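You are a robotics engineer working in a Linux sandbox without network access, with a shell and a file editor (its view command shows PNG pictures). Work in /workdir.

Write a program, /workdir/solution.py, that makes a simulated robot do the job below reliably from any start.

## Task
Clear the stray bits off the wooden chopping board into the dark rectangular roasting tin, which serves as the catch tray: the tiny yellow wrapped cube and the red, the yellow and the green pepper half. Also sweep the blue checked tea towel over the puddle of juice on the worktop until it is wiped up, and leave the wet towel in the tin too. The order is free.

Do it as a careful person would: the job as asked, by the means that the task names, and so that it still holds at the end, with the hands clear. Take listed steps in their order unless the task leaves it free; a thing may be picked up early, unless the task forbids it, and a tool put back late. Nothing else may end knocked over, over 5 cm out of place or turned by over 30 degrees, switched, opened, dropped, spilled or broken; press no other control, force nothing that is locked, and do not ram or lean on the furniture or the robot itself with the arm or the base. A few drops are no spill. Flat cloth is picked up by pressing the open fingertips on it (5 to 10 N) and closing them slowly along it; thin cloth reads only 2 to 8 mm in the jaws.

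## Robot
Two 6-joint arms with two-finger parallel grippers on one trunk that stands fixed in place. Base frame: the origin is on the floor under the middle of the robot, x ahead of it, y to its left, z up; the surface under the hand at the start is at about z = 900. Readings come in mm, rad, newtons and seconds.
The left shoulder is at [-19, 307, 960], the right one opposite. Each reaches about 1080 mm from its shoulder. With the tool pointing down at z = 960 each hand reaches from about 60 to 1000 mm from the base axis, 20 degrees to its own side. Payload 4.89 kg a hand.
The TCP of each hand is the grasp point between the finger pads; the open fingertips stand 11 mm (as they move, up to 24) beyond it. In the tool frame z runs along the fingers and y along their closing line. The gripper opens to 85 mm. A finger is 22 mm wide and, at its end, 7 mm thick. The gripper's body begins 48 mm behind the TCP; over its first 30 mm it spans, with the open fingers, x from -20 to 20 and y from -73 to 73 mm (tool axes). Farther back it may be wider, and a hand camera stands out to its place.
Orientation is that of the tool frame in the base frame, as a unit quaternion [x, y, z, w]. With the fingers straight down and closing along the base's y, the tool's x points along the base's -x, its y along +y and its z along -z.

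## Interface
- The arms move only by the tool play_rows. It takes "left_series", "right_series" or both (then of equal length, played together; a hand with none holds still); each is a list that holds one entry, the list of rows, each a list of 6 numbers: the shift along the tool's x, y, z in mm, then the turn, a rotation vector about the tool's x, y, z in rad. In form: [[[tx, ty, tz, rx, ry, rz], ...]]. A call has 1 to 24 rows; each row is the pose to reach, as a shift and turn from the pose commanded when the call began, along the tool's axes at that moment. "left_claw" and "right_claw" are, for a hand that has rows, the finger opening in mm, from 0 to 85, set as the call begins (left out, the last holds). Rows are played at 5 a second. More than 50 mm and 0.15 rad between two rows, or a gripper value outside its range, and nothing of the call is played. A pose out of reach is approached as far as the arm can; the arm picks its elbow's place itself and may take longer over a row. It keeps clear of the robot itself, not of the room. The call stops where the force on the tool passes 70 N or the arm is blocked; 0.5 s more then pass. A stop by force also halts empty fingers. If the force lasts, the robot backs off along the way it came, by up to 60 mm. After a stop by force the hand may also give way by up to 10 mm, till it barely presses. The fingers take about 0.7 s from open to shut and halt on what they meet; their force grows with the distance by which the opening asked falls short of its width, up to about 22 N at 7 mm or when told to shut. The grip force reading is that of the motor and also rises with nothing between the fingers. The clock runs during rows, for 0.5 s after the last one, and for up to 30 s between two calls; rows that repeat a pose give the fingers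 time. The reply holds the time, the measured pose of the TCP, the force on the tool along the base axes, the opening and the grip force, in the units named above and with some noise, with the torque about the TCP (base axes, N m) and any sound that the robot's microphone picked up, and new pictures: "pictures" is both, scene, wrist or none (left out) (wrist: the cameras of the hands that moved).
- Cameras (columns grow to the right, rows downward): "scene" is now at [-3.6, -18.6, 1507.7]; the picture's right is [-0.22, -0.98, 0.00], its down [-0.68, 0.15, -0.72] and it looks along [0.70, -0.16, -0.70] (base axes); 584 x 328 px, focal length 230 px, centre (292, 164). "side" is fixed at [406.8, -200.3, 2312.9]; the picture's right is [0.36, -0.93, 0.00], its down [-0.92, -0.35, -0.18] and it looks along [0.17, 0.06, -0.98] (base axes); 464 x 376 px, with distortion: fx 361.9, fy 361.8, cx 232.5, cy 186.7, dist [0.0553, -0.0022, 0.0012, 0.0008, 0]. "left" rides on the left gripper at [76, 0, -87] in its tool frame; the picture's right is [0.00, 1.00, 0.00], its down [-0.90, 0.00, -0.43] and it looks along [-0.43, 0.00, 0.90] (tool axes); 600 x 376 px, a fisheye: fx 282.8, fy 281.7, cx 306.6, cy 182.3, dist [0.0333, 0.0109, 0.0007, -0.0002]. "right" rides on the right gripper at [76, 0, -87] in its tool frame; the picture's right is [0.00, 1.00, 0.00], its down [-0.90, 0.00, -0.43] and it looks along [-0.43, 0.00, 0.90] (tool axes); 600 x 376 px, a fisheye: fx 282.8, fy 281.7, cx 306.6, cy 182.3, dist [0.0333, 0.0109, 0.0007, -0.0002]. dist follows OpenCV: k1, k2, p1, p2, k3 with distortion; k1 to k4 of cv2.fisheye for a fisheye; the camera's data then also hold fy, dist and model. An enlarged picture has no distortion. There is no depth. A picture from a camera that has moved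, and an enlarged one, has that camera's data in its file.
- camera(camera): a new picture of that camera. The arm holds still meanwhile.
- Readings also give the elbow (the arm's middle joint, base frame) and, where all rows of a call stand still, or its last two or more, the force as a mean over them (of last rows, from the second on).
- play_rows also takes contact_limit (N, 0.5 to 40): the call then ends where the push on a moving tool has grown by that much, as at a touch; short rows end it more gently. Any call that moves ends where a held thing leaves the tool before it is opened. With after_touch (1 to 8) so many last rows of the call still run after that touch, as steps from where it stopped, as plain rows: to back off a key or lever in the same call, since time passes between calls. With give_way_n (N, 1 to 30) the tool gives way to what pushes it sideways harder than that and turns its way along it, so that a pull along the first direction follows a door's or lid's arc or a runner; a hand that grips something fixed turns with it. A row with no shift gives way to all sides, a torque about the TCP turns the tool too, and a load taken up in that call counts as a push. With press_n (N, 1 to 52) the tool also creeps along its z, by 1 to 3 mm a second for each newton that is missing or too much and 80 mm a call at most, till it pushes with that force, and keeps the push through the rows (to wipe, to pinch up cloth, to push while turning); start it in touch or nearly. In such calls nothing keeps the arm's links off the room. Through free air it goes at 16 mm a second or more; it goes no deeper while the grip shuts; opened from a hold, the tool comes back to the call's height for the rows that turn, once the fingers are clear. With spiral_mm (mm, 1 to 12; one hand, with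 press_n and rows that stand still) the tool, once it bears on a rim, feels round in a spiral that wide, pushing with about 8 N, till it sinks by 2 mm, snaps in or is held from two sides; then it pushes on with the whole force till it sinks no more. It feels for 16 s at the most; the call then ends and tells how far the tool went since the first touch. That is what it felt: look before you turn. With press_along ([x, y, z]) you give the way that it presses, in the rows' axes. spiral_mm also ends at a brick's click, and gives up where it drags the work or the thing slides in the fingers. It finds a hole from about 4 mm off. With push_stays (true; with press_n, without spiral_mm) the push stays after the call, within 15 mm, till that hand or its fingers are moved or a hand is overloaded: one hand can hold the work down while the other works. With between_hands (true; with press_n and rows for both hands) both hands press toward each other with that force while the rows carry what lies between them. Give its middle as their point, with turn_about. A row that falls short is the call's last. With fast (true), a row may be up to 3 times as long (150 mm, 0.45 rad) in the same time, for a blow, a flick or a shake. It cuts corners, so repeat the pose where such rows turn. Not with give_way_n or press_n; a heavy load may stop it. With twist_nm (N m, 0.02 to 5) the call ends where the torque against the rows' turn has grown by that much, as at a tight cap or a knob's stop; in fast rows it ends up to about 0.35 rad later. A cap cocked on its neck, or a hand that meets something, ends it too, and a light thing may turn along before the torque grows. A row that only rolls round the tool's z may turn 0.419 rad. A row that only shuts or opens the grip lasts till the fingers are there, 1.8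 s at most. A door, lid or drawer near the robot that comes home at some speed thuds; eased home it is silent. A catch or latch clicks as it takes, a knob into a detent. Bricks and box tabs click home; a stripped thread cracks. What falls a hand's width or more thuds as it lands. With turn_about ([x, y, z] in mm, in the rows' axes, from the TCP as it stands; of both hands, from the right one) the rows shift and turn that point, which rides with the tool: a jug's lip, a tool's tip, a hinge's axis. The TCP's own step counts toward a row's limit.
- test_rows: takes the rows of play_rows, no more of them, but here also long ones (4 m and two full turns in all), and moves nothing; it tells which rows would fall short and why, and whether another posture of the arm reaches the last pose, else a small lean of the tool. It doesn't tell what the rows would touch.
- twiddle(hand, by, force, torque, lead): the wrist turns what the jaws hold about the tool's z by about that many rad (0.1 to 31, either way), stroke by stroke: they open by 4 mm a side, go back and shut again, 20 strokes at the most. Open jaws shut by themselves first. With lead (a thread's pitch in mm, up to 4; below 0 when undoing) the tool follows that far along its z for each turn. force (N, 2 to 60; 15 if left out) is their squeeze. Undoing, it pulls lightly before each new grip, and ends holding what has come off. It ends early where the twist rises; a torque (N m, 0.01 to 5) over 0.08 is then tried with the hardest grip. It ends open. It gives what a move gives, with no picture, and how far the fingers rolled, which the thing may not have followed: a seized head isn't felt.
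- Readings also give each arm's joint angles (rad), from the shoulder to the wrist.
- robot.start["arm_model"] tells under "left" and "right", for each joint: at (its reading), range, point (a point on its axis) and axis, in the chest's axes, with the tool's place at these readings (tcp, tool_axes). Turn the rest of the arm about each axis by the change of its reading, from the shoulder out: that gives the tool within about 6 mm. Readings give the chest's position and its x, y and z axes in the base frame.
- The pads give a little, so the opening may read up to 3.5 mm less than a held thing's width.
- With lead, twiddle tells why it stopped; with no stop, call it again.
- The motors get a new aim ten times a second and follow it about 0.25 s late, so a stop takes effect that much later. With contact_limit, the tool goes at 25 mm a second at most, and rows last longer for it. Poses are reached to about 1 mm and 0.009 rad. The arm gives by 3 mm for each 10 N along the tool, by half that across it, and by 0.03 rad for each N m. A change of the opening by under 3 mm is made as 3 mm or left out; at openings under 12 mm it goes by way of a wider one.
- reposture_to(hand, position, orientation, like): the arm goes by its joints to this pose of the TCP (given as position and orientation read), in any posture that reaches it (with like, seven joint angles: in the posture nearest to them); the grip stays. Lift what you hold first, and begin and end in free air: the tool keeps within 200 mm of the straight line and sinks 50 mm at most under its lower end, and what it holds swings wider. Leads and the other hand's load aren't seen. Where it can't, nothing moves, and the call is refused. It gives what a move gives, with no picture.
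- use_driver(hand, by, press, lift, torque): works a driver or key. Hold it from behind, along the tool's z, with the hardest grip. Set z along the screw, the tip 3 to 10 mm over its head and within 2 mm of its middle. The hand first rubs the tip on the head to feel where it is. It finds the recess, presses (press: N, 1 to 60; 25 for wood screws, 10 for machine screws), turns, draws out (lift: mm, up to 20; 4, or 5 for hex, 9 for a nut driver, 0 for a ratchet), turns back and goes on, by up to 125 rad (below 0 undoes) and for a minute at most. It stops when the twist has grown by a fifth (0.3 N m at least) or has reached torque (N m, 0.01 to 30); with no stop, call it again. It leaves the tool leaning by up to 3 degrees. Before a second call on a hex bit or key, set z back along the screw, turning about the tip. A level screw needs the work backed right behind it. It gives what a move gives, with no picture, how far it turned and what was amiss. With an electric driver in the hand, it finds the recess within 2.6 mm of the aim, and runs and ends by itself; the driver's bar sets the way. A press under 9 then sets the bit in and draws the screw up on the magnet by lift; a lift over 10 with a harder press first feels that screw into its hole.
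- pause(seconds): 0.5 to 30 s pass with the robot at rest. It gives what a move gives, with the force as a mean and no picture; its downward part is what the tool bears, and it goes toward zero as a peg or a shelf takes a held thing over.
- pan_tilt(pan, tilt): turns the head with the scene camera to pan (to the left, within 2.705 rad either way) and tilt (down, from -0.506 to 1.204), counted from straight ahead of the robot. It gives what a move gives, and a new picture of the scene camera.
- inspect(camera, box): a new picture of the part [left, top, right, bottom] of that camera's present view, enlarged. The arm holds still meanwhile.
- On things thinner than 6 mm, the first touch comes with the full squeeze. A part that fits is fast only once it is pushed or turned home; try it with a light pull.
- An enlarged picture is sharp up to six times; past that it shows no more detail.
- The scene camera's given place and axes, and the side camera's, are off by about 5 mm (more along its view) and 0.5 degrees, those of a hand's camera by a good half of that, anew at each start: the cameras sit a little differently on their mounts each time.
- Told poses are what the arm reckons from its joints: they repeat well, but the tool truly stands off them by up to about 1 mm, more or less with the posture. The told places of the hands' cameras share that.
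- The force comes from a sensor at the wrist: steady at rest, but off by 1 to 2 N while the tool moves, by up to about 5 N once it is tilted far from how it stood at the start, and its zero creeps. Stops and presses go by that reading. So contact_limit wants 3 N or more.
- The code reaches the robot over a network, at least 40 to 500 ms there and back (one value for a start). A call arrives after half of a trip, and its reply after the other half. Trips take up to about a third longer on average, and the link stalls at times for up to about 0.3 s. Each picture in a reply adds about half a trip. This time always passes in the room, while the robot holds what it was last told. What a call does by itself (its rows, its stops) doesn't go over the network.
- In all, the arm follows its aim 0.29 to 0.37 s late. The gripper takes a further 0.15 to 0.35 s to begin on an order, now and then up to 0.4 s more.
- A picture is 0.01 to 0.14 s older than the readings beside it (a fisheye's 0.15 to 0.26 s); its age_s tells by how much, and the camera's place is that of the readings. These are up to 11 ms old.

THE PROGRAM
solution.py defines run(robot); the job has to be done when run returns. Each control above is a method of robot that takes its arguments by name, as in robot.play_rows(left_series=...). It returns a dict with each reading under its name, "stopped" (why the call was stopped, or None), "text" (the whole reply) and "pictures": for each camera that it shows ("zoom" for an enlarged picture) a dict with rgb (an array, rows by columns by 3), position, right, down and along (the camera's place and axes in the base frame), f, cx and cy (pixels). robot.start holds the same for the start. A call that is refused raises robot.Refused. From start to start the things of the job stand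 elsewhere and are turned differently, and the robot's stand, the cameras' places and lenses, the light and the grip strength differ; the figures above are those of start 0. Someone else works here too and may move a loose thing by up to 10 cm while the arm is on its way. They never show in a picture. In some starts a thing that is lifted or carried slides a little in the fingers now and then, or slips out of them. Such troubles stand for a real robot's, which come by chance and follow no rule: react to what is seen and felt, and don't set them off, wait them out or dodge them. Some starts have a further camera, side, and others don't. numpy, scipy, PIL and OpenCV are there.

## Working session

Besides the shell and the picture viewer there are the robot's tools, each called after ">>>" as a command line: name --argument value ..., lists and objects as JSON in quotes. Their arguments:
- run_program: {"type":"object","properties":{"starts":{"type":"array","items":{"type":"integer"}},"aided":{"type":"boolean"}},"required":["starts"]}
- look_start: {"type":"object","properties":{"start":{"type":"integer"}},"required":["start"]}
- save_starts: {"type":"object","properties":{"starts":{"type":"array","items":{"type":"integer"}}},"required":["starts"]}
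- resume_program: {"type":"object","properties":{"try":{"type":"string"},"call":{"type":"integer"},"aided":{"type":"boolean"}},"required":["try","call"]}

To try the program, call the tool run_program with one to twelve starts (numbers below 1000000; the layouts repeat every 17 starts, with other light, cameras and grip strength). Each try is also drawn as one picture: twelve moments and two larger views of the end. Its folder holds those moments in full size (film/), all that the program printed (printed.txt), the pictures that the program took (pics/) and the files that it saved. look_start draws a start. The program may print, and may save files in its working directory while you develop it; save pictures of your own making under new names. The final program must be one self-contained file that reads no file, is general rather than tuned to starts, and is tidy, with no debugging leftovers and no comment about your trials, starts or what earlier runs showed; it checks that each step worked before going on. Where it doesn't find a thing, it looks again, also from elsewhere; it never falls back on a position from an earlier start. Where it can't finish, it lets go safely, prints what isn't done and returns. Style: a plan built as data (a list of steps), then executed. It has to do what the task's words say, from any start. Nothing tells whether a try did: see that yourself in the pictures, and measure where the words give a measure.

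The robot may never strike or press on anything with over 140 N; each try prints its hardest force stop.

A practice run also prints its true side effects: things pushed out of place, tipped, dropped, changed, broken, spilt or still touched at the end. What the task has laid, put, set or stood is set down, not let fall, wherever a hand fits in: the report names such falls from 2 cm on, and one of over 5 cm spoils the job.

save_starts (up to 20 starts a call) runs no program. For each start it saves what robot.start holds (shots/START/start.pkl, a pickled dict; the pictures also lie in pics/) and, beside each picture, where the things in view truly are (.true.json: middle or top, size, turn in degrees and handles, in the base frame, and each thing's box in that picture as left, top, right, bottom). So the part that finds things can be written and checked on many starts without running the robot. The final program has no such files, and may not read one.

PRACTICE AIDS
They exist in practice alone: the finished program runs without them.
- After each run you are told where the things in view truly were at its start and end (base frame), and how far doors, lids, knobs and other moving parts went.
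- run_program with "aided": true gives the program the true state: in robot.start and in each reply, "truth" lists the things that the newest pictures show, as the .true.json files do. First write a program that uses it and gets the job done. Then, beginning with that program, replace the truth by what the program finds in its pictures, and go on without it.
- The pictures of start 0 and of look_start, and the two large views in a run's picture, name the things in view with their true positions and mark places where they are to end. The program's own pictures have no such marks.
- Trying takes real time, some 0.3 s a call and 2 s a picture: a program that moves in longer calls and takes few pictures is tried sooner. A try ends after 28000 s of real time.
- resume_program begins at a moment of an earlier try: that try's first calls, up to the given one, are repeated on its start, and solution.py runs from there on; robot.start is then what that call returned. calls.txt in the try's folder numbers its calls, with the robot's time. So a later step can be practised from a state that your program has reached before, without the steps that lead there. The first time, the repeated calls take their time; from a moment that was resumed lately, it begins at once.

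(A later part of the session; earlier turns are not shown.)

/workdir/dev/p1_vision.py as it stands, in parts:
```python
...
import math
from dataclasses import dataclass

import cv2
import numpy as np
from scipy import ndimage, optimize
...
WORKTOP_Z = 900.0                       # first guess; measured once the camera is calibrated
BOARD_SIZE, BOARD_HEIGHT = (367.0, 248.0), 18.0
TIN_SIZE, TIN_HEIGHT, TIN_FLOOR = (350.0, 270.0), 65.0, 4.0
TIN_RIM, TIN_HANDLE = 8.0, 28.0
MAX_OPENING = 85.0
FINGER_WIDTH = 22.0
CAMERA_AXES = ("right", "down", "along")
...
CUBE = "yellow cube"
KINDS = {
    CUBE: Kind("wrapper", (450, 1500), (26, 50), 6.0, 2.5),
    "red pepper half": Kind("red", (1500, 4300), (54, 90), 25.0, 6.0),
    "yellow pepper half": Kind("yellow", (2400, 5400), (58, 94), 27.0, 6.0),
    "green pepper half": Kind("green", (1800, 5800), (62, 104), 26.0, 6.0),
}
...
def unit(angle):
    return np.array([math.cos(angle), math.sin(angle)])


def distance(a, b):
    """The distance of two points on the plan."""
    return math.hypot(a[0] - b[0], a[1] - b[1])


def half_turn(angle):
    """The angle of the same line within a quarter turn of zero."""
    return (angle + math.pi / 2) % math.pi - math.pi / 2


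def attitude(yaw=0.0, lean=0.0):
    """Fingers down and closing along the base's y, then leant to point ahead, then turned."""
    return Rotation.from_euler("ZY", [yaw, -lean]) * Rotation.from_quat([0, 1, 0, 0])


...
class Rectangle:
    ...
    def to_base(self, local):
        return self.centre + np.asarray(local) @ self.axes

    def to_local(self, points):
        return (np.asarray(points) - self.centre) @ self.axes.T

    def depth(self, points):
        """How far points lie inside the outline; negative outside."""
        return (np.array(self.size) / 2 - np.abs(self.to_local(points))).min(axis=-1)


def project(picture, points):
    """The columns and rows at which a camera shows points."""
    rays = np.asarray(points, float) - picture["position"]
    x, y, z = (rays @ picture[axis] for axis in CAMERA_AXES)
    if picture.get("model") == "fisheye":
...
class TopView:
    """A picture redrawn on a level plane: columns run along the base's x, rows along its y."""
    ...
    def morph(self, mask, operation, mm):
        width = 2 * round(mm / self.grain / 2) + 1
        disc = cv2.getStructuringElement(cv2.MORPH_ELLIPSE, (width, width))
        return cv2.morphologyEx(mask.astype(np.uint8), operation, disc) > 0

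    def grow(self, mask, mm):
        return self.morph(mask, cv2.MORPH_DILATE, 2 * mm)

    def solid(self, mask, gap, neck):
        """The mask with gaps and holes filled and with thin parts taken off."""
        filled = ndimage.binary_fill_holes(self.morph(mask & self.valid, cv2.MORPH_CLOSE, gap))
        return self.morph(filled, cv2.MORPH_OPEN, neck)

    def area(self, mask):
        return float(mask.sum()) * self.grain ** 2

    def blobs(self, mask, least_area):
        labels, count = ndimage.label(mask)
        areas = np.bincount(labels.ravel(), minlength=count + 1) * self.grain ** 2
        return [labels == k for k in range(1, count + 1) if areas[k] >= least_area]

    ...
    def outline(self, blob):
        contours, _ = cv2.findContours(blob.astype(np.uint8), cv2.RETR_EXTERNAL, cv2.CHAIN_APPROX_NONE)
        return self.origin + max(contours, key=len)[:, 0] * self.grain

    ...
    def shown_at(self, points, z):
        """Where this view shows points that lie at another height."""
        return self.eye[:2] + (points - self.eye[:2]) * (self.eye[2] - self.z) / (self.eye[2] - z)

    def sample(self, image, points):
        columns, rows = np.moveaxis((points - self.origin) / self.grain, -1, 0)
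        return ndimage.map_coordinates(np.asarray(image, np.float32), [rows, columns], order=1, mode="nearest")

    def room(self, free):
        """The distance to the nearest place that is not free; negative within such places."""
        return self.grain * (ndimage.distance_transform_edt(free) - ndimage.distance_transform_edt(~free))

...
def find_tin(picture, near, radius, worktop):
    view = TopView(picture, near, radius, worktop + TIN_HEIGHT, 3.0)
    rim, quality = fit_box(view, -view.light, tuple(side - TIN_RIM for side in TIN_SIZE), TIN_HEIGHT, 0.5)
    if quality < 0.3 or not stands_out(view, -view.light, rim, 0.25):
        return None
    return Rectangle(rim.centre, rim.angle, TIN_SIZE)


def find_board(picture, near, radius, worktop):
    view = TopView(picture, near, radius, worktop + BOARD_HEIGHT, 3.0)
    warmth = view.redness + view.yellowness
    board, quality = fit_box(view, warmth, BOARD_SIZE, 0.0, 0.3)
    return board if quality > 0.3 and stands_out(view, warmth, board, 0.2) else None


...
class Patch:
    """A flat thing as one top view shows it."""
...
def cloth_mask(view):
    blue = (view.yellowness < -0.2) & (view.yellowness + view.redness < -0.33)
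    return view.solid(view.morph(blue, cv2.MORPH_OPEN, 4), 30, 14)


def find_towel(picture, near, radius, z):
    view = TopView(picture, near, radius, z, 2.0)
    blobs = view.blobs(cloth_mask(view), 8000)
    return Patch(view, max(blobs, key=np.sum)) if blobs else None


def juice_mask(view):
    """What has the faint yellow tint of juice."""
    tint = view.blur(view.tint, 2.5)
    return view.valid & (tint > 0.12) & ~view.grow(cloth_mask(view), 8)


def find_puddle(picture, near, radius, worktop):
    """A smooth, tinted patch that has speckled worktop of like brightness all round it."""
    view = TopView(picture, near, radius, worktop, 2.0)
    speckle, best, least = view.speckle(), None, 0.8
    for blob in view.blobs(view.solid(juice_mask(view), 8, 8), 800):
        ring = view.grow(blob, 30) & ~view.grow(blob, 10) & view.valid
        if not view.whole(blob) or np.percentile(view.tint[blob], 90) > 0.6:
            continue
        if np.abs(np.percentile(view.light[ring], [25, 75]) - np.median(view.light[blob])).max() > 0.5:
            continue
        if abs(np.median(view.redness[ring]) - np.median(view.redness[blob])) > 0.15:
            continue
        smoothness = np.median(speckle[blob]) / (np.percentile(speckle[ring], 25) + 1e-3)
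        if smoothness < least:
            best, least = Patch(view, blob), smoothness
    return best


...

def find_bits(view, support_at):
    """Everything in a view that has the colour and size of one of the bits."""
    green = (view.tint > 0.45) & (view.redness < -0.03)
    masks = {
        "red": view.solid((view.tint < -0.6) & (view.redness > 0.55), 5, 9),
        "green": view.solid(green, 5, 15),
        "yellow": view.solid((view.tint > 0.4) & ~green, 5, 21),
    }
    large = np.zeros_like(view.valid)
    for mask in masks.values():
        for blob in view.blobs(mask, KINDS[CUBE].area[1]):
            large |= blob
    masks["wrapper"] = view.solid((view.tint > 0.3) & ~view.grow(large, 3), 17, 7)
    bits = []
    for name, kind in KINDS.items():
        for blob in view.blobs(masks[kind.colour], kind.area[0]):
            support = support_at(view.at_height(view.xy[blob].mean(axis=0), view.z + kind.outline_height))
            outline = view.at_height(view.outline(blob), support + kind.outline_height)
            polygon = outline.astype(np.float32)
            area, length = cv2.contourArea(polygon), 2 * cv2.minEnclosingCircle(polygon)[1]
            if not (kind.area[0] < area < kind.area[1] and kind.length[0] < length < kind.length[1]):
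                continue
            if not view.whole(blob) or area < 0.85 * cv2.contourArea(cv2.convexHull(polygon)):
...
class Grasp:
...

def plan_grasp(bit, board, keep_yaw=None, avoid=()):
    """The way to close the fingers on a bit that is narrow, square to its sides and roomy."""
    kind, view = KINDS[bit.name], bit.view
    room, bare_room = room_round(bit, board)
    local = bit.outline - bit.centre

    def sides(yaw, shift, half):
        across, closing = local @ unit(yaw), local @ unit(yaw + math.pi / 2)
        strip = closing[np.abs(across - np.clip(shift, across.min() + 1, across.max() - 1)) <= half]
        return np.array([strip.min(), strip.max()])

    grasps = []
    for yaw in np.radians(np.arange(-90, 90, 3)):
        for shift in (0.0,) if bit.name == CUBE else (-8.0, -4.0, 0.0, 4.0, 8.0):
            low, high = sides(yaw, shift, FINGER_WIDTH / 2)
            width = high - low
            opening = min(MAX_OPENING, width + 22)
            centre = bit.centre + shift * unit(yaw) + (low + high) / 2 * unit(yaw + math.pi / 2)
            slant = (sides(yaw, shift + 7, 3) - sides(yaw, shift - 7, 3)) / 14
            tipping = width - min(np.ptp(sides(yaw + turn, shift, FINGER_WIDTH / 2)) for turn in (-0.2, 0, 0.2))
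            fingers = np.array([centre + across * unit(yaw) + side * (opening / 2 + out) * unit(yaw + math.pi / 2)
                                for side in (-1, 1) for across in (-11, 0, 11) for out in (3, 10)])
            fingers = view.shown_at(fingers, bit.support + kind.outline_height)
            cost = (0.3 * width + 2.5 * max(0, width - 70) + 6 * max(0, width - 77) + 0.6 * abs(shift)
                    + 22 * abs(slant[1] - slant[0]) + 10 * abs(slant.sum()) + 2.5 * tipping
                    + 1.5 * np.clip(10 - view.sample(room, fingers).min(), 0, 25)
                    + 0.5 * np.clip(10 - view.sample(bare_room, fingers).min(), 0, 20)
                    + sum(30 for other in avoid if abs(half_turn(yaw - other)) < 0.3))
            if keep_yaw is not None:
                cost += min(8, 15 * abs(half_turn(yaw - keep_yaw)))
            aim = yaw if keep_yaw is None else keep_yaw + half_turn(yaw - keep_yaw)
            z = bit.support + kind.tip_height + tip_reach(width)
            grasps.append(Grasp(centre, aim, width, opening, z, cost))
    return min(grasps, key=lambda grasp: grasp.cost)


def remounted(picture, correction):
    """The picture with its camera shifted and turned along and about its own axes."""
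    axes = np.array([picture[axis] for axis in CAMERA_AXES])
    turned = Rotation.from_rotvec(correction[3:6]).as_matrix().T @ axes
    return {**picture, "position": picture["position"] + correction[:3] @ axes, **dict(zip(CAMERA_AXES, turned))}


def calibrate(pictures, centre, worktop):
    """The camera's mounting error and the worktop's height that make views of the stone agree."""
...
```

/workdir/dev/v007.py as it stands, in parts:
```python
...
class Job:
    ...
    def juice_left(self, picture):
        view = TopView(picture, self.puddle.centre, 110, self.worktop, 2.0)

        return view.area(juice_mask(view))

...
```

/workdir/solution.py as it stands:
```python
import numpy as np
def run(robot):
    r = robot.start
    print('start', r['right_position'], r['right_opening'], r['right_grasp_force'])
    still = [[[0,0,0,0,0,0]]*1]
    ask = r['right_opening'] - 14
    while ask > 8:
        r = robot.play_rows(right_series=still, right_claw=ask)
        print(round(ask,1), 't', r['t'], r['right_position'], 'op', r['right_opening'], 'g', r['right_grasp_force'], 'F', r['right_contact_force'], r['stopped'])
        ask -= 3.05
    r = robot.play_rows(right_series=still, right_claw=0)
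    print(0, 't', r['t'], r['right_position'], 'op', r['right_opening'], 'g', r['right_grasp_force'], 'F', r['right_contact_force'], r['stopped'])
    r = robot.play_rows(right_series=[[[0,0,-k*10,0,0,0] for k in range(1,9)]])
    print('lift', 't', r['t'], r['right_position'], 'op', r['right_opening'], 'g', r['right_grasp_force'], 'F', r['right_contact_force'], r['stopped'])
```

```bash
cd /workdir
python3 - <<'EOF'
import re
s = open('dev/p1_vision.py').read()

old = s[s.index('def find_bits(view, support_at):'):s.index('    bits = []\n    for name, kind in KINDS.items():')]
new = '''def colour_masks(view):
    """For each colour of the bits, the solid shapes that have it."""
    green = (view.tint > 0.45) & (view.redness < -0.03)
    masks = {
        "red": view.solid((view.tint < -0.6) & (view.redness > 0.55), 5, 9),
        "green": view.solid(green, 5, 15),
        "yellow": view.solid((view.tint > 0.4) & ~green, 5, 21),
    }
    large = np.zeros_like(view.valid)
    for mask in masks.values():
        for blob in view.blobs(mask, KINDS[CUBE].area[1]):
            large |= blob
    masks["wrapper"] = view.solid((view.tint > 0.3) & ~view.grow(large, 3), 17, 7)
    return masks


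def find_bits(view, support_at):
    """Everything in a view that has the colour and size of one of the bits."""
    masks = colour_masks(view)
'''
s = s.replace(old, new)

s = s.replace('''def plan_grasp(bit, board, keep_yaw=None, avoid=()):
    """The way to close the fingers on a bit that is narrow, square to its sides and roomy."""
''', '''def plan_grasp(bit, board, tin, failures, keep_yaw=None):
    """The way to close the fingers on a bit that is narrow, square to its sides, roomy and untried."""
''')
s = s.replace('''    local = bit.outline - bit.centre

''', '''    local = bit.outline - bit.centre
    avoid = [grasp.yaw for grasp in failures if distance(grasp.centre, bit.centre) < 15]

''')
s = s.replace('''            fingers = np.array([centre + across * unit(yaw) + side * (opening / 2 + out) * unit(yaw + math.pi / 2)
                                for side in (-1, 1) for across in (-11, 0, 11) for out in (3, 10)])
            fingers = view.shown_at(fingers, bit.support + kind.outline_height)
''', '''            hand = Rectangle(centre, yaw, (FINGER_WIDTH, opening))
            fingers = view.shown_at(hand.ends((3, 10)), bit.support + kind.outline_height)
''')
s = s.replace('''                    + sum(30 for other in avoid''', '''                    + 3 * np.clip(tin.depth(hand.ends((30,))).max() + 10, 0, 40)
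                    + sum(30 for other in avoid''')
s = s.replace('''        return (np.array(self.size) / 2 - np.abs(self.to_local(points))).min(axis=-1)
''', '''        return (np.array(self.size) / 2 - np.abs(self.to_local(points))).min(axis=-1)

    def ends(self, gaps):
        """Points that lie by these gaps beyond either end of the second axis."""
        return self.to_base([(across * self.size[0] / 2, side * (self.size[1] / 2 + gap))
                             for side in (-1, 1) for across in (-1, 0, 1) for gap in gaps])
''')
s = s.replace('''def find_puddle(picture, near, radius, worktop):''', '''def juice_left(picture, puddle):
    """How many square millimetres of a puddle are still wet; None if its place is not in plain view."""
    view = TopView(picture, puddle.centre, 120, puddle.view.z, 2.0)
    place = puddle.view.sample(puddle.mask, view.xy) > 0.5
    if (place & (~view.valid | view.grow(cloth_mask(view), 8))).sum() > 0.03 * place.sum():
        return None
    return view.area(view.morph(juice_mask(view), cv2.MORPH_OPEN, 4) & view.grow(place, 15))


def find_puddle(picture, near, radius, worktop):''')
open('dev/p1_vision.py', 'w').write(s)
EOF
cp dev/p2_job.py dev/p2_job_v1.py
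cat > dev/p2_job.py <<'EOF'


# ------------------------------------------------------------------------------ the arm

GRIP_FORCE = 4.5                        # newtons; enough to carry a bit, far too little to crush it
FINGER_STEP = 3.1                       # the gripper makes no smaller change of its opening


class Arm:
    """One hand with its camera; poses are those of the TCP in the base frame."""

    def __init__(self, robot, side):
        self.robot, self.side, self.reading = robot, side, robot.start
        self.asked_opening = self.opening
        self.correction = np.zeros(6)
        self.lens = robot.start["pictures"][side]
        self.mount = {axis: self.rotation.inv().apply(self.lens[axis]) for axis in CAMERA_AXES}
        self.camera_offset = self.rotation.inv().apply(self.lens["position"] - self.position)

    @property
    def position(self):
        return np.array(self.reading[f"{self.side}_position"], float)

    @property
    def rotation(self):
        return Rotation.from_quat(self.reading[f"{self.side}_orientation"])

    @property
    def opening(self):
        return self.reading[f"{self.side}_opening"]

    @property
    def squeeze(self):
        return self.reading[f"{self.side}_grasp_force"]

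    @property
    def yaw(self):
        x, y, _ = self.rotation.apply([0, 1, 0])
        return math.atan2(-x, y)

    def play(self, poses, opening=None, **options):
        """Play poses as rows; tells whether they all ran."""
        if opening is not None:
            self.asked_opening = options[f"{self.side}_claw"] = float(np.clip(opening, 0, MAX_OPENING))
        for first in range(0, len(poses), 24):
            back, start = self.rotation.inv(), self.position
            rows = [np.r_[back.apply(position - start), (back * rotation).as_rotvec()].tolist()
                    for position, rotation in poses[first:first + 24]]
            self.reading = self.robot.play_rows(**{f"{self.side}_series": [rows]}, **options)
            if self.reading["stopped"]:
                return False
        return True

    def move(self, position, rotation=None, step=40.0, opening=None, settle=0):
        """Go in a straight line, easing in and out."""
        start, begin = self.position, self.rotation
        shift = np.asarray(position, float) - start
        turn = np.zeros(3) if rotation is None else (begin.inv() * rotation).as_rotvec()
        count = max(1, math.ceil(max(np.linalg.norm(shift) / step, np.linalg.norm(turn) / 0.13)))
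        speeds = np.r_[0.35, 0.7, np.ones(count - 1), 0.7, 0.35] if count > 1 else np.ones(2)
        shares = np.r_[np.cumsum(speeds) / speeds.sum(), np.ones(settle)]
        return self.play([(start + shift * s, begin * Rotation.from_rotvec(turn * s)) for s in shares], opening)

    def rise(self, z, step=30.0):
        """Go straight up to a height, if the hand is below it."""
        return self.position[2] > z - 5 or self.move([*self.position[:2], z], step=step)

    def feel_down(self, place, z, rotation, slow=14):
        """Go down over a place, slowly at the end; tells whether the height was reached without a touch."""
        top = max(self.position[2], z)
        slow_from = min(top, z + slow)
        heights = np.r_[np.linspace(top, slow_from, math.ceil((top - slow_from) / 20) + 1)[1:],
                        np.linspace(slow_from, z, max(1, math.ceil((slow_from - z) / 2)) + 1)[1:]]
        return self.play([(np.array([*place[:2], height]), rotation) for height in heights], contact_limit=4)

    def set_fingers(self, opening, rows=1, **options):
        return self.play([(self.position, self.rotation)] * rows, opening, **options)

    def close_gently(self, width):
        """Close step by step on a thing of about this width; tells whether the fingers came to press on it."""
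        while self.squeeze < GRIP_FORCE and self.asked_opening > max(width - 16, 6):
            self.set_fingers(self.asked_opening - FINGER_STEP * (2 if self.asked_opening > width + 5 else 1))
        return self.squeeze >= GRIP_FORCE

    def rub(self, place, force):
        """Slide to a place on a level surface, pressing on it."""
        count = max(2, math.ceil(distance(self.position, place) / 16))
        points = np.linspace(self.position[:2], place, count + 1)[1:]
        rotation = attitude(self.yaw)
        return all(self.play([(np.array([*point, self.position[2]]), rotation) for point in part], press_n=force)
                   for part in np.array_split(points, math.ceil(count / 24)))

    def seen_by_hand(self, picture):
        return remounted({**picture, "hand": (self.position, self.rotation, self.opening)}, self.correction)

    def wide_picture(self):
        return self.seen_by_hand(self.robot.camera(camera=self.side)["pictures"][self.side])

    def close_picture(self, centre, radius):
        """An enlarged picture of a level disc."""
        camera = {**self.lens, **{axis: self.rotation.apply(way) for axis, way in self.mount.items()},
                  "position": self.position + self.rotation.apply(self.camera_offset)}
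        rim = np.asarray(centre, float) + [[*radius * unit(k * math.pi / 6), 0] for k in range(12)]
        rows, columns = self.lens["rgb"].shape[:2]
        u, v = project(camera, rim)
        left, top = int(np.clip(u.min(), 0, columns - 41)), int(np.clip(v.min(), 0, rows - 41))
        box = [left, top, int(np.clip(u.max(), left + 40, columns - 1)), int(np.clip(v.max(), top + 40, rows - 1))]
        return self.seen_by_hand(self.robot.inspect(camera=self.side, box=box)["pictures"]["zoom"])


# ------------------------------------------------------------------------------ the job

TOWEL = "towel"
CARRY_HEIGHT = 120.0                    # of the TCP over the worktop; takes a bit over the tin's rim
HOVER_HEIGHT = 145.0
FOLDED_TOWEL_LIFT, LOOSE_TOWEL_LIFT = 320.0, 460.0
FOLDED_TOWEL_AREA = 58000.0
CLOTH_OPENING = (1.5, 24.0)
PINCH_FORCE, WIPE_FORCE = 7.0, 6.0
TRACE_OF_JUICE = 40.0                   # square millimetres
OPEN_ABOVE = 640.0                      # farther ahead than this, wall cupboards hang over the worktop
LOOKOUTS = (                            # TCP and lean for pictures of the right hand's workspace
    ((400, -460, 1320), 0.0),
    ((540, -460, 1280), 0.3),
    ((420, -150, 1300), 0.1),
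    ((420, -740, 1280), 0.1),
    ((560, -200, 1260), 0.3),
    ((520, -680, 1220), 0.3),
)


class Unfinished(Exception):
    """A step could not be brought to its end."""


class Job:
    def __init__(self, robot):
        self.robot = robot
        self.arm = Arm(robot, "right")
        self.worktop = WORKTOP_Z
        self.tin = self.board = self.puddle = None
        self.head_shift = np.zeros(2)       # from the head camera's measure of the tin to the hand camera's
        self.last_seen = {}                 # place of each bit and of the towel
        self.stowed = {}                    # place of each bit in the tin, along the tin's own axes
        self.look_alikes = {}               # for each bit, points of its colour that belong to other things
        self.holding = None
        self.towel_lift = FOLDED_TOWEL_LIFT

    # ---- moving and looking

    def travel(self, position, rotation, opening=None):
        """Take the hand somewhere, above the things on the worktop, and let it come to rest."""
        self.arm.rise(self.worktop + CARRY_HEIGHT)
        self.arm.move(position, rotation, opening=opening, settle=1)
        if math.dist(self.arm.position, position) > 3:
            self.arm.move(position, rotation, settle=1)
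        return math.dist(self.arm.position, position) < 6

    def let_go(self):
        """Open the fingers where they are and draw the hand straight up."""
        self.arm.set_fingers(60 if self.holding == TOWEL else self.arm.opening + 16, rows=3)
        self.last_seen[self.holding], self.holding = self.arm.position[:2], None
        self.arm.rise(self.worktop + CARRY_HEIGHT, step=20)

    def free_the_hand(self):
        """Lower whatever is held until it rests on something, and leave it there."""
        if self.holding:
            self.arm.feel_down(self.arm.position, self.worktop + 22, attitude(self.arm.yaw), slow=60)
            self.let_go()

    def look_over(self, place, radius, height=330.0, lean=0.0, yaw=0.0):
        """A picture of a place from above; for a far place the hand stays back and leans."""
        centre = np.array([*place[:2], self.worktop + 20])
        if lean >= 0:
            lean = max(lean, min(0.35, (math.hypot(*place[:2]) - 860) / 400))
        rotation = attitude(yaw, lean)
        self.travel(centre - rotation.apply([0, 0, height]), rotation, None if self.holding else MAX_OPENING)
        return self.arm.close_picture(centre, radius)

    def lookout_pictures(self):
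        for position, lean in LOOKOUTS:
            self.travel(position, attitude(0, lean), MAX_OPENING)
            yield self.arm.wide_picture(), (position[0] + 60, position[1])

    def note_tin(self, tin):
        """Take a new measure of the tin, and tell how far it has moved."""
        turn = half_turn(tin.angle - self.tin.angle)
        moved = distance(tin.centre, self.tin.centre) + abs(turn) * TIN_SIZE[1] / 2
        self.tin = Rectangle(tin.centre, self.tin.angle + turn, TIN_SIZE)
        return moved

    def look_at_tin(self):
        """Measure the tin in a picture from right above it, and give that picture."""
        for lean in (0.0, 0.0, 0.25, -0.2):
            picture = self.look_over(self.tin.centre, 250, lean=lean)
            tin = find_tin(picture, self.tin.centre, 330, self.worktop)
            if tin and self.note_tin(tin) < 40:
                return picture
        raise Unfinished("the tin could not be measured")

    def tin_by_head(self):
        picture = self.robot.camera(camera="scene")["pictures"]["scene"]
        tin = find_tin(picture, self.tin.centre, 330, self.worktop)
        return tin and Rectangle(tin.centre + self.head_shift, tin.angle, TIN_SIZE)

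    def tin_has_moved(self):
        """With the hand busy, let the head camera follow the tin."""
        tin = self.tin_by_head()
        if tin and (distance(tin.centre, self.tin.centre) > 12 or abs(half_turn(tin.angle - self.tin.angle)) > 0.1):
            self.note_tin(tin)
            return True
        return False

    def in_tin(self, place):
        return self.tin.depth(place) > 15

    def support_at(self, place):
        if self.tin.depth(place) > 0:
            return self.worktop + TIN_FLOOR
        return self.worktop + (BOARD_HEIGHT if self.board.depth(place) > 0 else 0)

    def is_look_alike(self, bit):
        points = self.look_alikes.get(bit.name, [])
        return (len(points) > 0 and np.linalg.norm(points - bit.centre, axis=1).min() < 28
                and not self.in_tin(bit.centre) and self.board.depth(bit.centre) < 5)

    def bits_in(self, picture, place, radius):
        """Of each kind, the bit in a picture that lies nearest to where it was last seen."""
        view = TopView(picture, place, radius, self.worktop + BOARD_HEIGHT)
        bits = [bit for bit in find_bits(view, self.support_at) if not self.is_look_alike(bit)]
        bits.sort(key=lambda bit: -distance(bit.centre, self.last_seen.get(bit.name, self.board.centre)))
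        return {bit.name: bit for bit in bits}

    # ---- preparation

    def park_left_hand(self):
        left = Arm(self.robot, "left")
        aside = [380, max(300, left.position[1]), 1290]
        if not any(left.move(aside) and math.dist(left.position, aside) < 30 for _ in range(2)):
            raise Unfinished("the left hand is blocked")

    def survey(self):
        for picture, near in self.lookout_pictures():
            self.tin = self.tin or find_tin(picture, near, 520, self.worktop)
            self.board = self.board or find_board(picture, near, 520, self.worktop)
            self.puddle = self.puddle or find_puddle(picture, near, 520, self.worktop)
            towel = find_towel(picture, near, 520, self.worktop + 10)
            if towel:
                self.last_seen[TOWEL] = towel.centre
            if self.tin and self.board and self.puddle and TOWEL in self.last_seen:
                return
        if not (self.tin and self.board):
            raise Unfinished("the tin or the board is nowhere to be seen")

    def calibrate_camera(self):
        """Look at the stone round the puddle from several sides, which also outlines the puddle."""
        if self.puddle is None:
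            raise Unfinished("no open stretch of worktop is known")
        centre = self.puddle.centre
        pictures = [self.look_over(centre, 150, height, lean, yaw)
                    for height, lean, yaw in ((230, 0, 0), (200, 0, -1.1), (200, -0.35, 0), (260, 0.2, 1.1))]
        result = calibrate(pictures, centre, self.worktop)
        if result is None:
            raise Unfinished("the views of the worktop do not agree")
        self.arm.correction, self.worktop = result
        picture = remounted(pictures[0], self.arm.correction)
        self.puddle = find_puddle(picture, centre, 150, self.worktop) or self.puddle

    def measure_tin(self):
        """Measure the tin with the hand camera, and turn the head to keep watch on it."""
        self.look_at_tin()
        x, y = self.tin.centre
        eye = self.robot.start["pictures"]["scene"]["position"]
        self.robot.pan_tilt(pan=math.atan2(y, x), tilt=min(1.2, math.atan2(eye[2] - self.worktop, math.hypot(x, y))))
        tin = self.tin_by_head()
        if tin and distance(tin.centre, self.tin.centre) < 25:
            self.head_shift = self.tin.centre - tin.centre

    def look_at_board(self, lean=0.0):
        """Outline the board; gives its top view and the bits that lie on it."""
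        picture = self.look_over(self.board.centre, 260, lean=lean)
        self.board = find_board(picture, self.board.centre, 330, self.worktop) or self.board
        view = TopView(picture, self.board.centre, 300, self.worktop + BOARD_HEIGHT)
        return view, [bit for bit in find_bits(view, self.support_at) if self.board.depth(bit.centre) > 0]

    def measure_board(self):
        """Note where the bits lie, and what else has their colours."""
        for lean in (0.0, 0.25):
            view, bits = self.look_at_board(lean)
            masks = colour_masks(view)
            masks["wrapper"] |= masks["yellow"]
            for bit in bits:
                others = masks[KINDS[bit.name].colour] & (self.board.depth(view.xy) < 0) & ~view.grow(bit.mask, 5)
                self.last_seen[bit.name], self.look_alikes[bit.name] = bit.centre, view.xy[others]
            if all(name in self.last_seen for name in KINDS):
                return

    # ---- the bits

    def clear(self, name):
        failures = []
        for _ in range(7):
            bit = self.locate_bit(name)
            if self.in_tin(bit.centre):
                self.stowed[name] = self.tin.to_local(bit.centre)
                return
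            grip_height = self.pick(bit, failures)
            if grip_height and self.set_down(grip_height) and name in self.count_bits_in_tin():
                return
        raise Unfinished(f"the {name} could not be moved")

    def locate_bit(self, name):
        """Look for a bit where it was last seen, then on the board and in the tin, then all round."""
        last = self.last_seen.get(name, self.board.centre)
        views = [(last, 0.0), (self.board.centre, 0.0), (self.tin.centre, 0.0), (last, 0.3)]
        views += [(last + 200 * unit(k * math.pi / 2), 0.2) for k in range(4)]
        for place, lean in views:
            bit = self.bits_in(self.look_over(place, 230, lean=lean), place, 240).get(name)
            if bit:
                self.last_seen[name] = bit.centre
                return bit
        raise Unfinished(f"the {name} is nowhere to be seen")

    def aim(self, bit, failures):
        """Hover over a bit and correct the grasp from there; gives bit and grasp once they agree."""
        grasp = plan_grasp(bit, self.board, self.tin, failures)
        for _ in range(4):
            if not self.travel([*grasp.centre, self.worktop + HOVER_HEIGHT], attitude(grasp.yaw), grasp.opening):
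                break
            picture = self.arm.close_picture([*bit.centre, bit.support + 15], 105)
            bit = self.bits_in(picture, bit.centre, 125).get(bit.name)
            if bit is None:
                break
            self.last_seen[bit.name] = bit.centre
            before, grasp = grasp, plan_grasp(bit, self.board, self.tin, failures, grasp.yaw)
            if distance(grasp.centre, before.centre) < 12 and abs(grasp.yaw - before.yaw) < 0.35:
                return bit, grasp
        return None, grasp

    def pick(self, bit, failures):
        """Grip and lift a bit; gives the height of the TCP over the bit's underside, or None."""
        arm = self.arm
        bit, grasp = self.aim(bit, failures)
        failures.append(grasp)
        if bit is None:
            return None
        rotation = attitude(grasp.yaw)
        arm.move([*grasp.centre, arm.position[2] - 15], rotation, opening=grasp.opening)
        if not arm.feel_down(grasp.centre, grasp.z, rotation):
            if arm.position[2] > grasp.z + 3 + 2 * len(failures):
                return None
            arm.move(arm.position + [0, 0, 3])
        self.holding = bit.name
        if not arm.close_gently(grasp.width) or arm.opening < grasp.width - 14:
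            self.let_go()
            return None
        grip_height = arm.position[2] - bit.support
        return grip_height if self.carry_bit(arm.position[:2], rotation, 18) else None

    def holds_bit(self):
        """Tighten a grip that has slackened, and open the hand if the bit has left it."""
        if self.arm.squeeze < 2.5 and (self.arm.squeeze < 0.8 or not self.arm.close_gently(self.arm.opening + 6)):
            self.let_go()
        return self.holding is not None

    def carry_bit(self, place, rotation, step):
        """Take the held bit over a place; tells whether it is still held."""
        for _ in range(3):
            arrived = self.arm.move([*place, self.worktop + CARRY_HEIGHT], rotation, step)
            if not self.holds_bit():
                return False
            if arrived:
                return True
        raise Unfinished("the hand is blocked")

    def free_place_in_tin(self):
        """A place on the tin's floor, clear of the bits that lie there and if possible of the middle."""
        taken = [place for name, place in self.stowed.items() if name != self.holding]
        places = [(along, across) for along in (-86, -43, 0, 43, 86) for across in (-44, 0, 44)]
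        return self.tin.to_base(max(places, key=lambda place: 0.1 * abs(place[0]) + 0.05 * abs(place[1])
                                    + min([85] + [distance(place, other) for other in taken])))

    def set_down(self, grip_height):
        """Lower the held bit into the tin until it rests there; tells whether it got that far."""
        arm, floor = self.arm, self.worktop + TIN_FLOOR + grip_height
        tin_in_doubt = True
        for _ in range(5):
            place, rotation = self.free_place_in_tin(), attitude(half_turn(self.tin.angle - math.pi / 2))
            if not self.carry_bit(place, rotation, 28):
                return False
            if tin_in_doubt and self.tin_has_moved():
                continue
            arm.feel_down(place, floor - 6, rotation, slow=26)
            if arm.position[2] < floor + 30 or not tin_in_doubt:
                self.let_go()
                return True
            if not self.holds_bit():
                return False
            self.look_at_tin()
            tin_in_doubt = False
        raise Unfinished("the tin could not be reached")

    def count_bits_in_tin(self):
        """Look into the tin, and note which bits lie there."""
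        bits = self.bits_in(self.look_at_tin(), self.tin.centre, 240)
        inside = {name: bit.centre for name, bit in bits.items() if self.in_tin(bit.centre)}
        self.last_seen.update(inside)
        self.stowed.update({name: self.tin.to_local(place) for name, place in inside.items()})
        return inside

    def check_bits(self):
        inside = self.count_bits_in_tin()
        for name in KINDS:
            if name not in inside:
                self.clear(name)

    # ---- the towel

    def locate_towel(self):
        """Look for the towel where it was last seen, else all round, until it lies in the middle of the view."""
        for _ in range(5):
            last = self.last_seen.get(TOWEL)
            towel = None if last is None else find_towel(self.look_over(last, 270), last, 380, self.worktop + 10)
            if towel and distance(towel.centre, last) < 30:
                return towel
            sightings = (find_towel(picture, near, 520, self.worktop + 10) for picture, near in self.lookout_pictures())
            towel = towel or next(filter(None, sightings), None)
            if towel is None:
                break
            self.last_seen[TOWEL] = towel.centre
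        raise Unfinished("the towel is nowhere to be seen")

    def choose_pinch(self, towel, tried):
        """A place and a yaw near the towel's middle, away from its hem, the tin's wall and the bits."""
        points = towel.points
        cost = (np.linalg.norm(points - towel.centre, axis=1)
                + 4 * np.maximum(0, 45 - towel.view.room(towel.mask)[towel.mask])
                + 6 * np.maximum(0, 80 - np.abs(self.tin.depth(points))))
        for other, gap in [(self.tin.to_base(p), 85) for p in self.stowed.values()] + [(p, 25) for p in tried]:
            cost += 5 * np.maximum(0, gap - np.linalg.norm(points - other, axis=1))
        place = points[cost.argmin()]
        if self.tin.depth(place) < -120:
            return place, towel.angle
        to_end, to_side = np.array(TIN_SIZE) / 2 - np.abs(self.tin.to_local(place))
        return place, half_turn(self.tin.angle + (0 if to_end < to_side else math.pi / 2))

    def pinch_towel(self):
        arm, tried = self.arm, []
        for _ in range(6):
            towel = self.locate_towel()
            place, yaw = self.choose_pinch(towel, tried)
            self.travel([*place, self.worktop + HOVER_HEIGHT], attitude(yaw), MAX_OPENING)
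            view = TopView(arm.wide_picture(), place, 160, towel.view.z, 2.0)
            to_hem = view.sample(view.room(cloth_mask(view) | view.grow(~view.valid, 8)), place[None])[0]
            if to_hem < 0.8 * towel.view.sample(towel.view.room(towel.mask), place[None])[0] - 10:
                continue
            tried.append(place)
            arm.feel_down(place, self.worktop + 8, attitude(yaw))
            self.holding = TOWEL
            for opening in np.linspace(MAX_OPENING, 0, 20 if self.in_tin(place) else 7):
                arm.set_fingers(opening, rows=4, press_n=PINCH_FORCE)
                if arm.squeeze > 12 and arm.opening > CLOTH_OPENING[1]:
                    break
            if CLOTH_OPENING[0] < arm.opening < CLOTH_OPENING[1]:
                folded = towel.view.area(towel.mask) > FOLDED_TOWEL_AREA and distance(place, towel.centre) < 30
                self.towel_lift = FOLDED_TOWEL_LIFT if folded else LOOSE_TOWEL_LIFT
                return
            self.let_go()
        raise Unfinished("the towel could not be picked up")

    def holds_towel(self):
        """Open the hand if the towel has left it."""
        if self.holding and self.arm.reading["stopped"]:
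            self.arm.set_fingers(0, rows=3)
        if self.holding and self.arm.opening < CLOTH_OPENING[0]:
            self.let_go()
        return self.holding is not None

    def carry_towel(self, place, yaw):
        """Lift the towel clear and take it over a place; tells whether it is still held."""
        arm, z = self.arm, self.worktop + self.towel_lift
        x, y, height = arm.position
        legs = [([min(x, OPEN_ABOVE), y, z], arm.yaw)] if height < z - 20 else []
        for position, heading in legs + [([*place, z], yaw)]:
            for _ in range(3):
                arrived = arm.move(position, attitude(heading), step=22, settle=2)
                if not self.holds_towel():
                    return False
                if arrived:
                    break
        return True

    def way_is_clear(self, start, end):
        """Whether the hand can slide along the worktop without meeting the tin or the board."""
        points = np.linspace(start[:2], end[:2], 30)
        return self.tin.depth(points).max() < -TIN_HANDLE - 40 and self.board.depth(points).max() < -40

    def sweep_puddle(self):
        """Press the held towel to and fro over the puddle, lane by lane; tells whether it is still held."""
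        arm = self.arm
        self.tin_has_moved()
        (near, right), (far, left) = self.puddle.points.min(axis=0), self.puddle.points.max(axis=0)
        lanes = np.linspace(right + 14, left - 14, max(2, math.ceil((left - right - 28) / 32) + 1))
        strokes = [(np.array([far + 35, y]), np.array([near - 15, y])) for y in lanes]
        ends = [end for stroke in strokes if self.way_is_clear(*stroke) for end in stroke]
        if not ends:
            raise Unfinished("there is no room to wipe")
        if arm.position[2] > self.worktop + 60 or not self.way_is_clear(arm.position, ends[0]):
            if not self.carry_towel(ends[0], 0.0):
                return False
            arm.move([*ends[0], self.worktop + 130], step=18)
            arm.feel_down(ends[0], self.worktop + 22, attitude(), slow=30)
        for end in ends + [ends[0]]:
            arm.rub(end, WIPE_FORCE)
            if not self.holds_towel():
                return False
        return True

    def puddle_is_gone(self):
        """Look at the puddle's place from where the hand is, else from nearer by."""
        centre = self.puddle.centre
        wet = juice_left(self.arm.close_picture([*centre, self.worktop], 130), self.puddle)
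        if wet is None and not self.holding:
            wet = juice_left(self.look_over(centre, 130, 230), self.puddle)
        return wet is not None and wet < TRACE_OF_JUICE

    def wipe(self):
        if self.puddle is None:
            self.survey()
        if self.puddle is None:
            raise Unfinished("the puddle is nowhere to be seen")
        for _ in range(5):
            if not self.holds_towel():
                self.pinch_towel()
            if self.sweep_puddle():
                self.carry_towel(self.tin.centre, 0.0)
                if self.puddle_is_gone():
                    return
        raise Unfinished("juice is left on the worktop")

    def towel_is_in_tin(self):
        picture = self.look_over(self.tin.centre, 270)
        self.note_tin(find_tin(picture, self.tin.centre, 330, self.worktop) or self.tin)
        towel = find_towel(picture, self.tin.centre, 300, self.worktop + TIN_HEIGHT)
        return towel is not None and towel.view.area(self.tin.depth(towel.points) < -4) < 300

    def stow_towel(self):
        arm = self.arm
        for _ in range(7):
            if not self.holds_towel():
                if self.towel_is_in_tin():
                    return
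                self.pinch_towel()
            yaw = self.tin.angle % math.pi
            yaw -= math.pi if yaw > 2.2 else 0
            if not self.carry_towel(self.tin.centre, yaw) or self.tin_has_moved():
                continue
            arm.move([*self.tin.centre, self.worktop + 130], attitude(yaw), step=18)
            if self.holds_towel():
                arm.feel_down(self.tin.centre, self.worktop + 35, attitude(yaw), slow=24)
                self.let_go()
                arm.rise(self.worktop + 220)
        raise Unfinished("the towel does not lie all in the tin")

    # ---- the end

    def check_board(self):
        for bit in self.look_at_board()[1]:
            self.last_seen[bit.name] = bit.centre
            self.clear(bit.name)

    def check_worktop(self):
        if self.puddle is None:
            raise Unfinished("the puddle was not found")
        self.look_over(self.puddle.centre, 130, 230)
        if not self.puddle_is_gone():
            self.wipe()

    def withdraw(self):
        x, y, _ = self.arm.position
        if not self.travel([min(x, OPEN_ABOVE), y, self.worktop + 350], attitude(), MAX_OPENING):
            raise Unfinished("the hand is blocked")


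@dataclass
class Step:
    title: str
    action: Callable
    essential: bool = False             # without it no later step can be done


def make_plan(job):
    return [
        Step("move the left hand aside", job.park_left_hand, essential=True),
        Step("find the things", job.survey, essential=True),
        Step("calibrate the hand camera", job.calibrate_camera),
        Step("measure the tin", job.measure_tin, essential=True),
        Step("find the bits on the board", job.measure_board),
        *[Step(f"put the {name} in the tin", partial(job.clear, name)) for name in KINDS],
        Step("see that all the bits lie in the tin", job.check_bits),
        Step("wipe up the puddle", job.wipe),
        Step("lay the towel in the tin", job.stow_towel),
        Step("see that the worktop is dry", job.check_worktop),
        Step("see that the towel lies in the tin", job.stow_towel),
        Step("see that the board is clear", job.check_board),
        Step("withdraw the hand", job.withdraw),
    ]


def run(robot):
    job = Job(robot)
    plan = make_plan(job)
    undone = []
    for number, step in enumerate(plan):
        try:
            step.action()
        except (Unfinished, robot.Refused) as trouble:
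            undone.append(f"{step.title} ({trouble})")
            job.free_the_hand()
            if step.essential:
                undone += [later.title for later in plan[number + 1:]]
                break
    print("Not done: " + "; ".join(undone) if undone else "All steps are done.")
EOF
python3 - <<'EOF'
s = open('/workdir/dev/p1_vision.py').read()
s = s.replace("from dataclasses import dataclass\n", "from dataclasses import dataclass\nfrom functools import partial\nfrom typing import Callable\n")
open('/workdir/dev/p1_vision.py','w').write(s)
EOF
cat > dev/trace.py <<'EOF'


# ---- dev tracing (not part of the final program)
import functools, time as _time
_LOG = open("trace.txt", "w", buffering=1)
def _fmt(x):
    if isinstance(x, Rectangle): return f"Rect({x.centre.round().tolist()}, {math.degrees(x.angle):.0f})"
    if isinstance(x, Grasp): return f"Grasp({x.centre.round(1).tolist()}, yaw {math.degrees(x.yaw):.0f}, w {x.width:.1f}, z {x.z:.1f}, cost {x.cost:.0f})"
    if isinstance(x, Bit): return f"{x.name}@{x.centre.round().tolist()} a{cv2.contourArea(x.outline.astype(np.float32)):.0f}"
    if isinstance(x, Patch): return f"Patch({x.centre.round().tolist()}, a{x.view.area(x.mask):.0f})"
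    if isinstance(x, TopView): return "view"
    if isinstance(x, np.ndarray): return str(x.round(4 if abs(x).max() < 10 else 0).tolist())
    if isinstance(x, (list, tuple)): return "[" + ", ".join(map(_fmt, x)) + "]"
    if isinstance(x, dict): return "pic" if "rgb" in x else "{" + ", ".join(f"{k}: {_fmt(v)}" for k, v in x.items()) + "}"
    if isinstance(x, float): return f"{x:.2f}"
    return str(x)
def _spy(f, name):
    @functools.wraps(f)
    def g(*a, **k):
        t0 = _time.process_time()
        r = f(*a, **k)
        print(f"   # {name} -> {_fmt(r)}", f"({_time.process_time()-t0:.1f}s)" if _time.process_time()-t0 > 1 else "", file=_LOG)
        return r
    return g
for _n in "find_tin find_board find_towel find_puddle find_bits plan_grasp calibrate juice_left".split():
    globals()[_n] = _spy(globals()[_n], _n)
for _n in "choose_pinch towel_is_in_tin pick set_down".split():
    setattr(Job, _n, _spy(getattr(Job, _n), _n))
class _Robot:
    def __init__(self, robot): self._r, self._n = robot, 0
    def __getattr__(self, name):
        f = getattr(self._r, name)
        if name in ("start", "Refused"): return f
        def g(**k):
            r = f(**k); self._n += 1
            if name == "play_rows":
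                s = "right" if "right_series" in k else "left"
                x, y, _ = Rotation.from_quat(r[s + "_orientation"]).apply([0, 1, 0])
                o = {a.split("_")[-1 if "claw" in a else 0]: round(b, 1) for a, b in k.items() if "series" not in a}
                extra = [l for l in r["text"].splitlines() if not l.startswith(("t:", "left", "right", "chest", "head", "stopped"))]
                print(self._n, "t", r["t"], r[s + "_position"], "yaw", round(math.degrees(math.atan2(-x, y))), "F", r[s + "_contact_force"], "op", r[s + "_opening"], "g", r[s + "_grasp_force"], o or "", (r["stopped"] or "").replace("the force on the tool changed by as much as was asked", "TOUCH").split("; the commanded")[0], " | ".join(extra)[:200], file=_LOG)
            else:
                print(self._n, name, k, file=_LOG)
            return r
        return g
_make_plan = make_plan
def make_plan(job):
    plan = _make_plan(job)
    for st in plan:
        st.action = (lambda a, t: lambda: (print("==", t, file=_LOG), a()))(st.action, st.title)
    return plan
_run = run
def run(robot):
    _run(_Robot(robot))
EOF
cat dev/p1_vision.py dev/p2_job.py dev/trace.py > solution.py && python3 -m py_compile solution.py && python3 -m pyflakes solution.py 2>/dev/null | head; cat dev/t1.py
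```

```text
import sys,time,pickle; sys.path.insert(0,'/workdir/dev')
from p1_vision import *; from mont import mont
import p1_vision as V
oldfit=V.fit_box
def fr(*a):
    r=oldfit(*a); print('   q %.2f'%r[1],end=' '); return r
V.fit_box=fr
def load(s,n,c):
    r=pickle.load(open(f'runs/005_start{s}/{n}.pkl','rb')); p=dict(r['pictures'][c])
    if c=='zoom': p['hand']=(r['pose'][0],Rotation.from_quat(r['pose'][1]),85)
    if c=='right': p['hand']=(np.array(r['right_position']),Rotation.from_quat(r['right_orientation']),85)
    return p
def show(b,g,board):
    v=b.view; im=v.rgb[:,:,::-1].astype(np.uint8).copy()
    room,bare=room_round(b,board)
    im[bare<0]=im[bare<0]*0.6+np.array([100,0,0]); im[room<0]=im[room<0]*0.5+np.array([100,0,120]); im[~v.valid]//=3
    def px(P):
        P=v.eye[:2]+(P-v.eye[:2])*(v.eye[2]-v.z)/(v.eye[2]-b.support-KINDS[b.name].outline_height)
        return np.round((P-v.origin)/v.grain).astype(np.int32)
    cv2.polylines(im,[px(b.outline)],True,(255,255,255),1)
    for sd in (-1,1):
        P=np.array([g.centre+a*unit(g.yaw)+sd*(g.opening/2+o)*unit(g.yaw+np.pi/2) for a,o in ((-11,0),(11,0),(11,7),(-11,7))])
        cv2.polylines(im,[px(P)],True,(0,255,255),1)
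    cv2.putText(im,'w%.0f c%.0f'%(g.width,g.cost),(3,12),0,0.45,(0,255,255),1)
    return im
if __name__=='__main__':
  ims=[]
  for s in (1,2,3,14,8,10):
    T=pickle.load(open(f'runs/005_start{s}/truth.pkl','rb')); print('==',s,T['roasting tin']['centre'],T['chopping board']['centre'])
    t=time.time()
    for n,c in (('01_survey','right'),('02_head','scene'),('09_tinlow','scene'),('09_tinlow','right')):
        r=find_tin(load(s,n,c),*(((450,-350),450) if n=='01_survey' else (np.array(T['roasting tin']['centre'][:2])+[30,-40],330)),900); print(n,c,r and (r.centre.round(),round(np.degrees(r.angle))),end='')
    print()
    for n,c in (('01_survey','right'),('04_board','zoom')):
        board=find_board(load(s,n,c),(650,-350),450,900); print(n,c,board and (board.centre.round(),round(np.degrees(board.angle))),end='')
    for n,c in (('01_survey','right'),('03_puddle','zoom')):
        r=find_puddle(load(s,n,c),(500,-500),500,900); print(' puddle',r and (r.centre.round(),r.view.area(r.mask)),end='')
    print(' %.1fs'%(time.time()-t))
    sup=lambda p: 918 if board.depth(p)>0 else 900
    bits=find_bits(TopView(load(s,'04_board','zoom'),board.centre,260,918),sup)
    print('  ',[(b.name[:8],b.centre.round().tolist(),round(cv2.contourArea(b.outline.astype(np.float32)))) for b in bits])
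    for n,name in (('05_green','green pepper half'),('06_yellow','yellow pepper half'),('07_red','red pepper half'),('08_stock',CUBE)):
        c=T[name if name!=CUBE else 'stock cube']['centre']
        bs=[b for b in find_bits(TopView(load(s,n,'zoom'),c,110,918),sup) if b.name==name]
        if not bs: print('MISSING',name); ims.append(np.zeros((220,220,3),np.uint8)); continue
        t=time.time(); g=plan_grasp(bs[0],board); ims.append(show(bs[0],g,board))
    print('   plan %.2fs'%(time.time()-t))
  cv2.imwrite('dev/v.png',mont(ims,8))
```

```bash
cd /workdir && python3 - <<'EOF'
s = open('dev/p2_job.py').read()
s = s.replace('''    def check_board(self):
        for bit in self.look_at_board()[1]:
            self.last_seen[bit.name] = bit.centre
            self.clear(bit.name)

''', '')
s = s.replace('''        if not self.puddle_is_gone():
            self.wipe()
''', '''        if not self.puddle_is_gone():
            self.wipe()
            self.stow_towel()
''')
s = s.replace('''        Step("see that the towel lies in the tin", job.stow_towel),
        Step("see that the board is clear", job.check_board),
''', '')
s = s.replace('''            yaw = self.tin.angle % math.pi
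            yaw -= math.pi if yaw > 2.2 else 0
''', '''            yaw = half_turn(self.tin.angle - 0.6) + 0.6
''')
s = s.replace('''            for opening in np.linspace(MAX_OPENING, 0, 20 if self.in_tin(place) else 7):
                arm.set_fingers(opening, rows=4, press_n=PINCH_FORCE)
''', '''            for share in np.linspace(0, 1, 20 if self.in_tin(place) else 7):
                arm.set_fingers(np.interp(share, [0, 0.5, 1], [MAX_OPENING, 48, 0]), rows=4, press_n=PINCH_FORCE)
''')
old = s[s.index('    def look_at_board(self, lean=0.0):'):s.index('    # ---- the bits')]
new = '''    def measure_board(self):
        """Outline the board, and note where the bits lie and what else has their colours."""
        for lean in (0.0, 0.25):
            picture = self.look_over(self.board.centre, 260, lean=lean)
            self.board = find_board(picture, self.board.centre, 330, self.worktop) or self.board
            view = TopView(picture, self.board.centre, 300, self.worktop + BOARD_HEIGHT)
            masks = colour_masks(view)
            masks["wrapper"] |= masks["yellow"]
            for bit in find_bits(view, self.support_at):
                if self.board.depth(bit.centre) > 0:
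                    others = masks[KINDS[bit.name].colour] & (self.board.depth(view.xy) < 0) & ~view.grow(bit.mask, 5)
                    self.last_seen[bit.name], self.look_alikes[bit.name] = bit.centre, view.xy[others]
            if all(name in self.last_seen for name in KINDS):
                return

'''
s = s.replace(old, new)
open('dev/p2_job.py','w').write(s)
EOF
cat dev/p1_vision.py dev/p2_job.py dev/trace.py > solution.py && python3 -m py_compile solution.py; (while true; do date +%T; top -bn1 | head -12 | tail -6; sleep 120; done > /tmp/top.log 2>&1 &)
```

```text
(no output)
```

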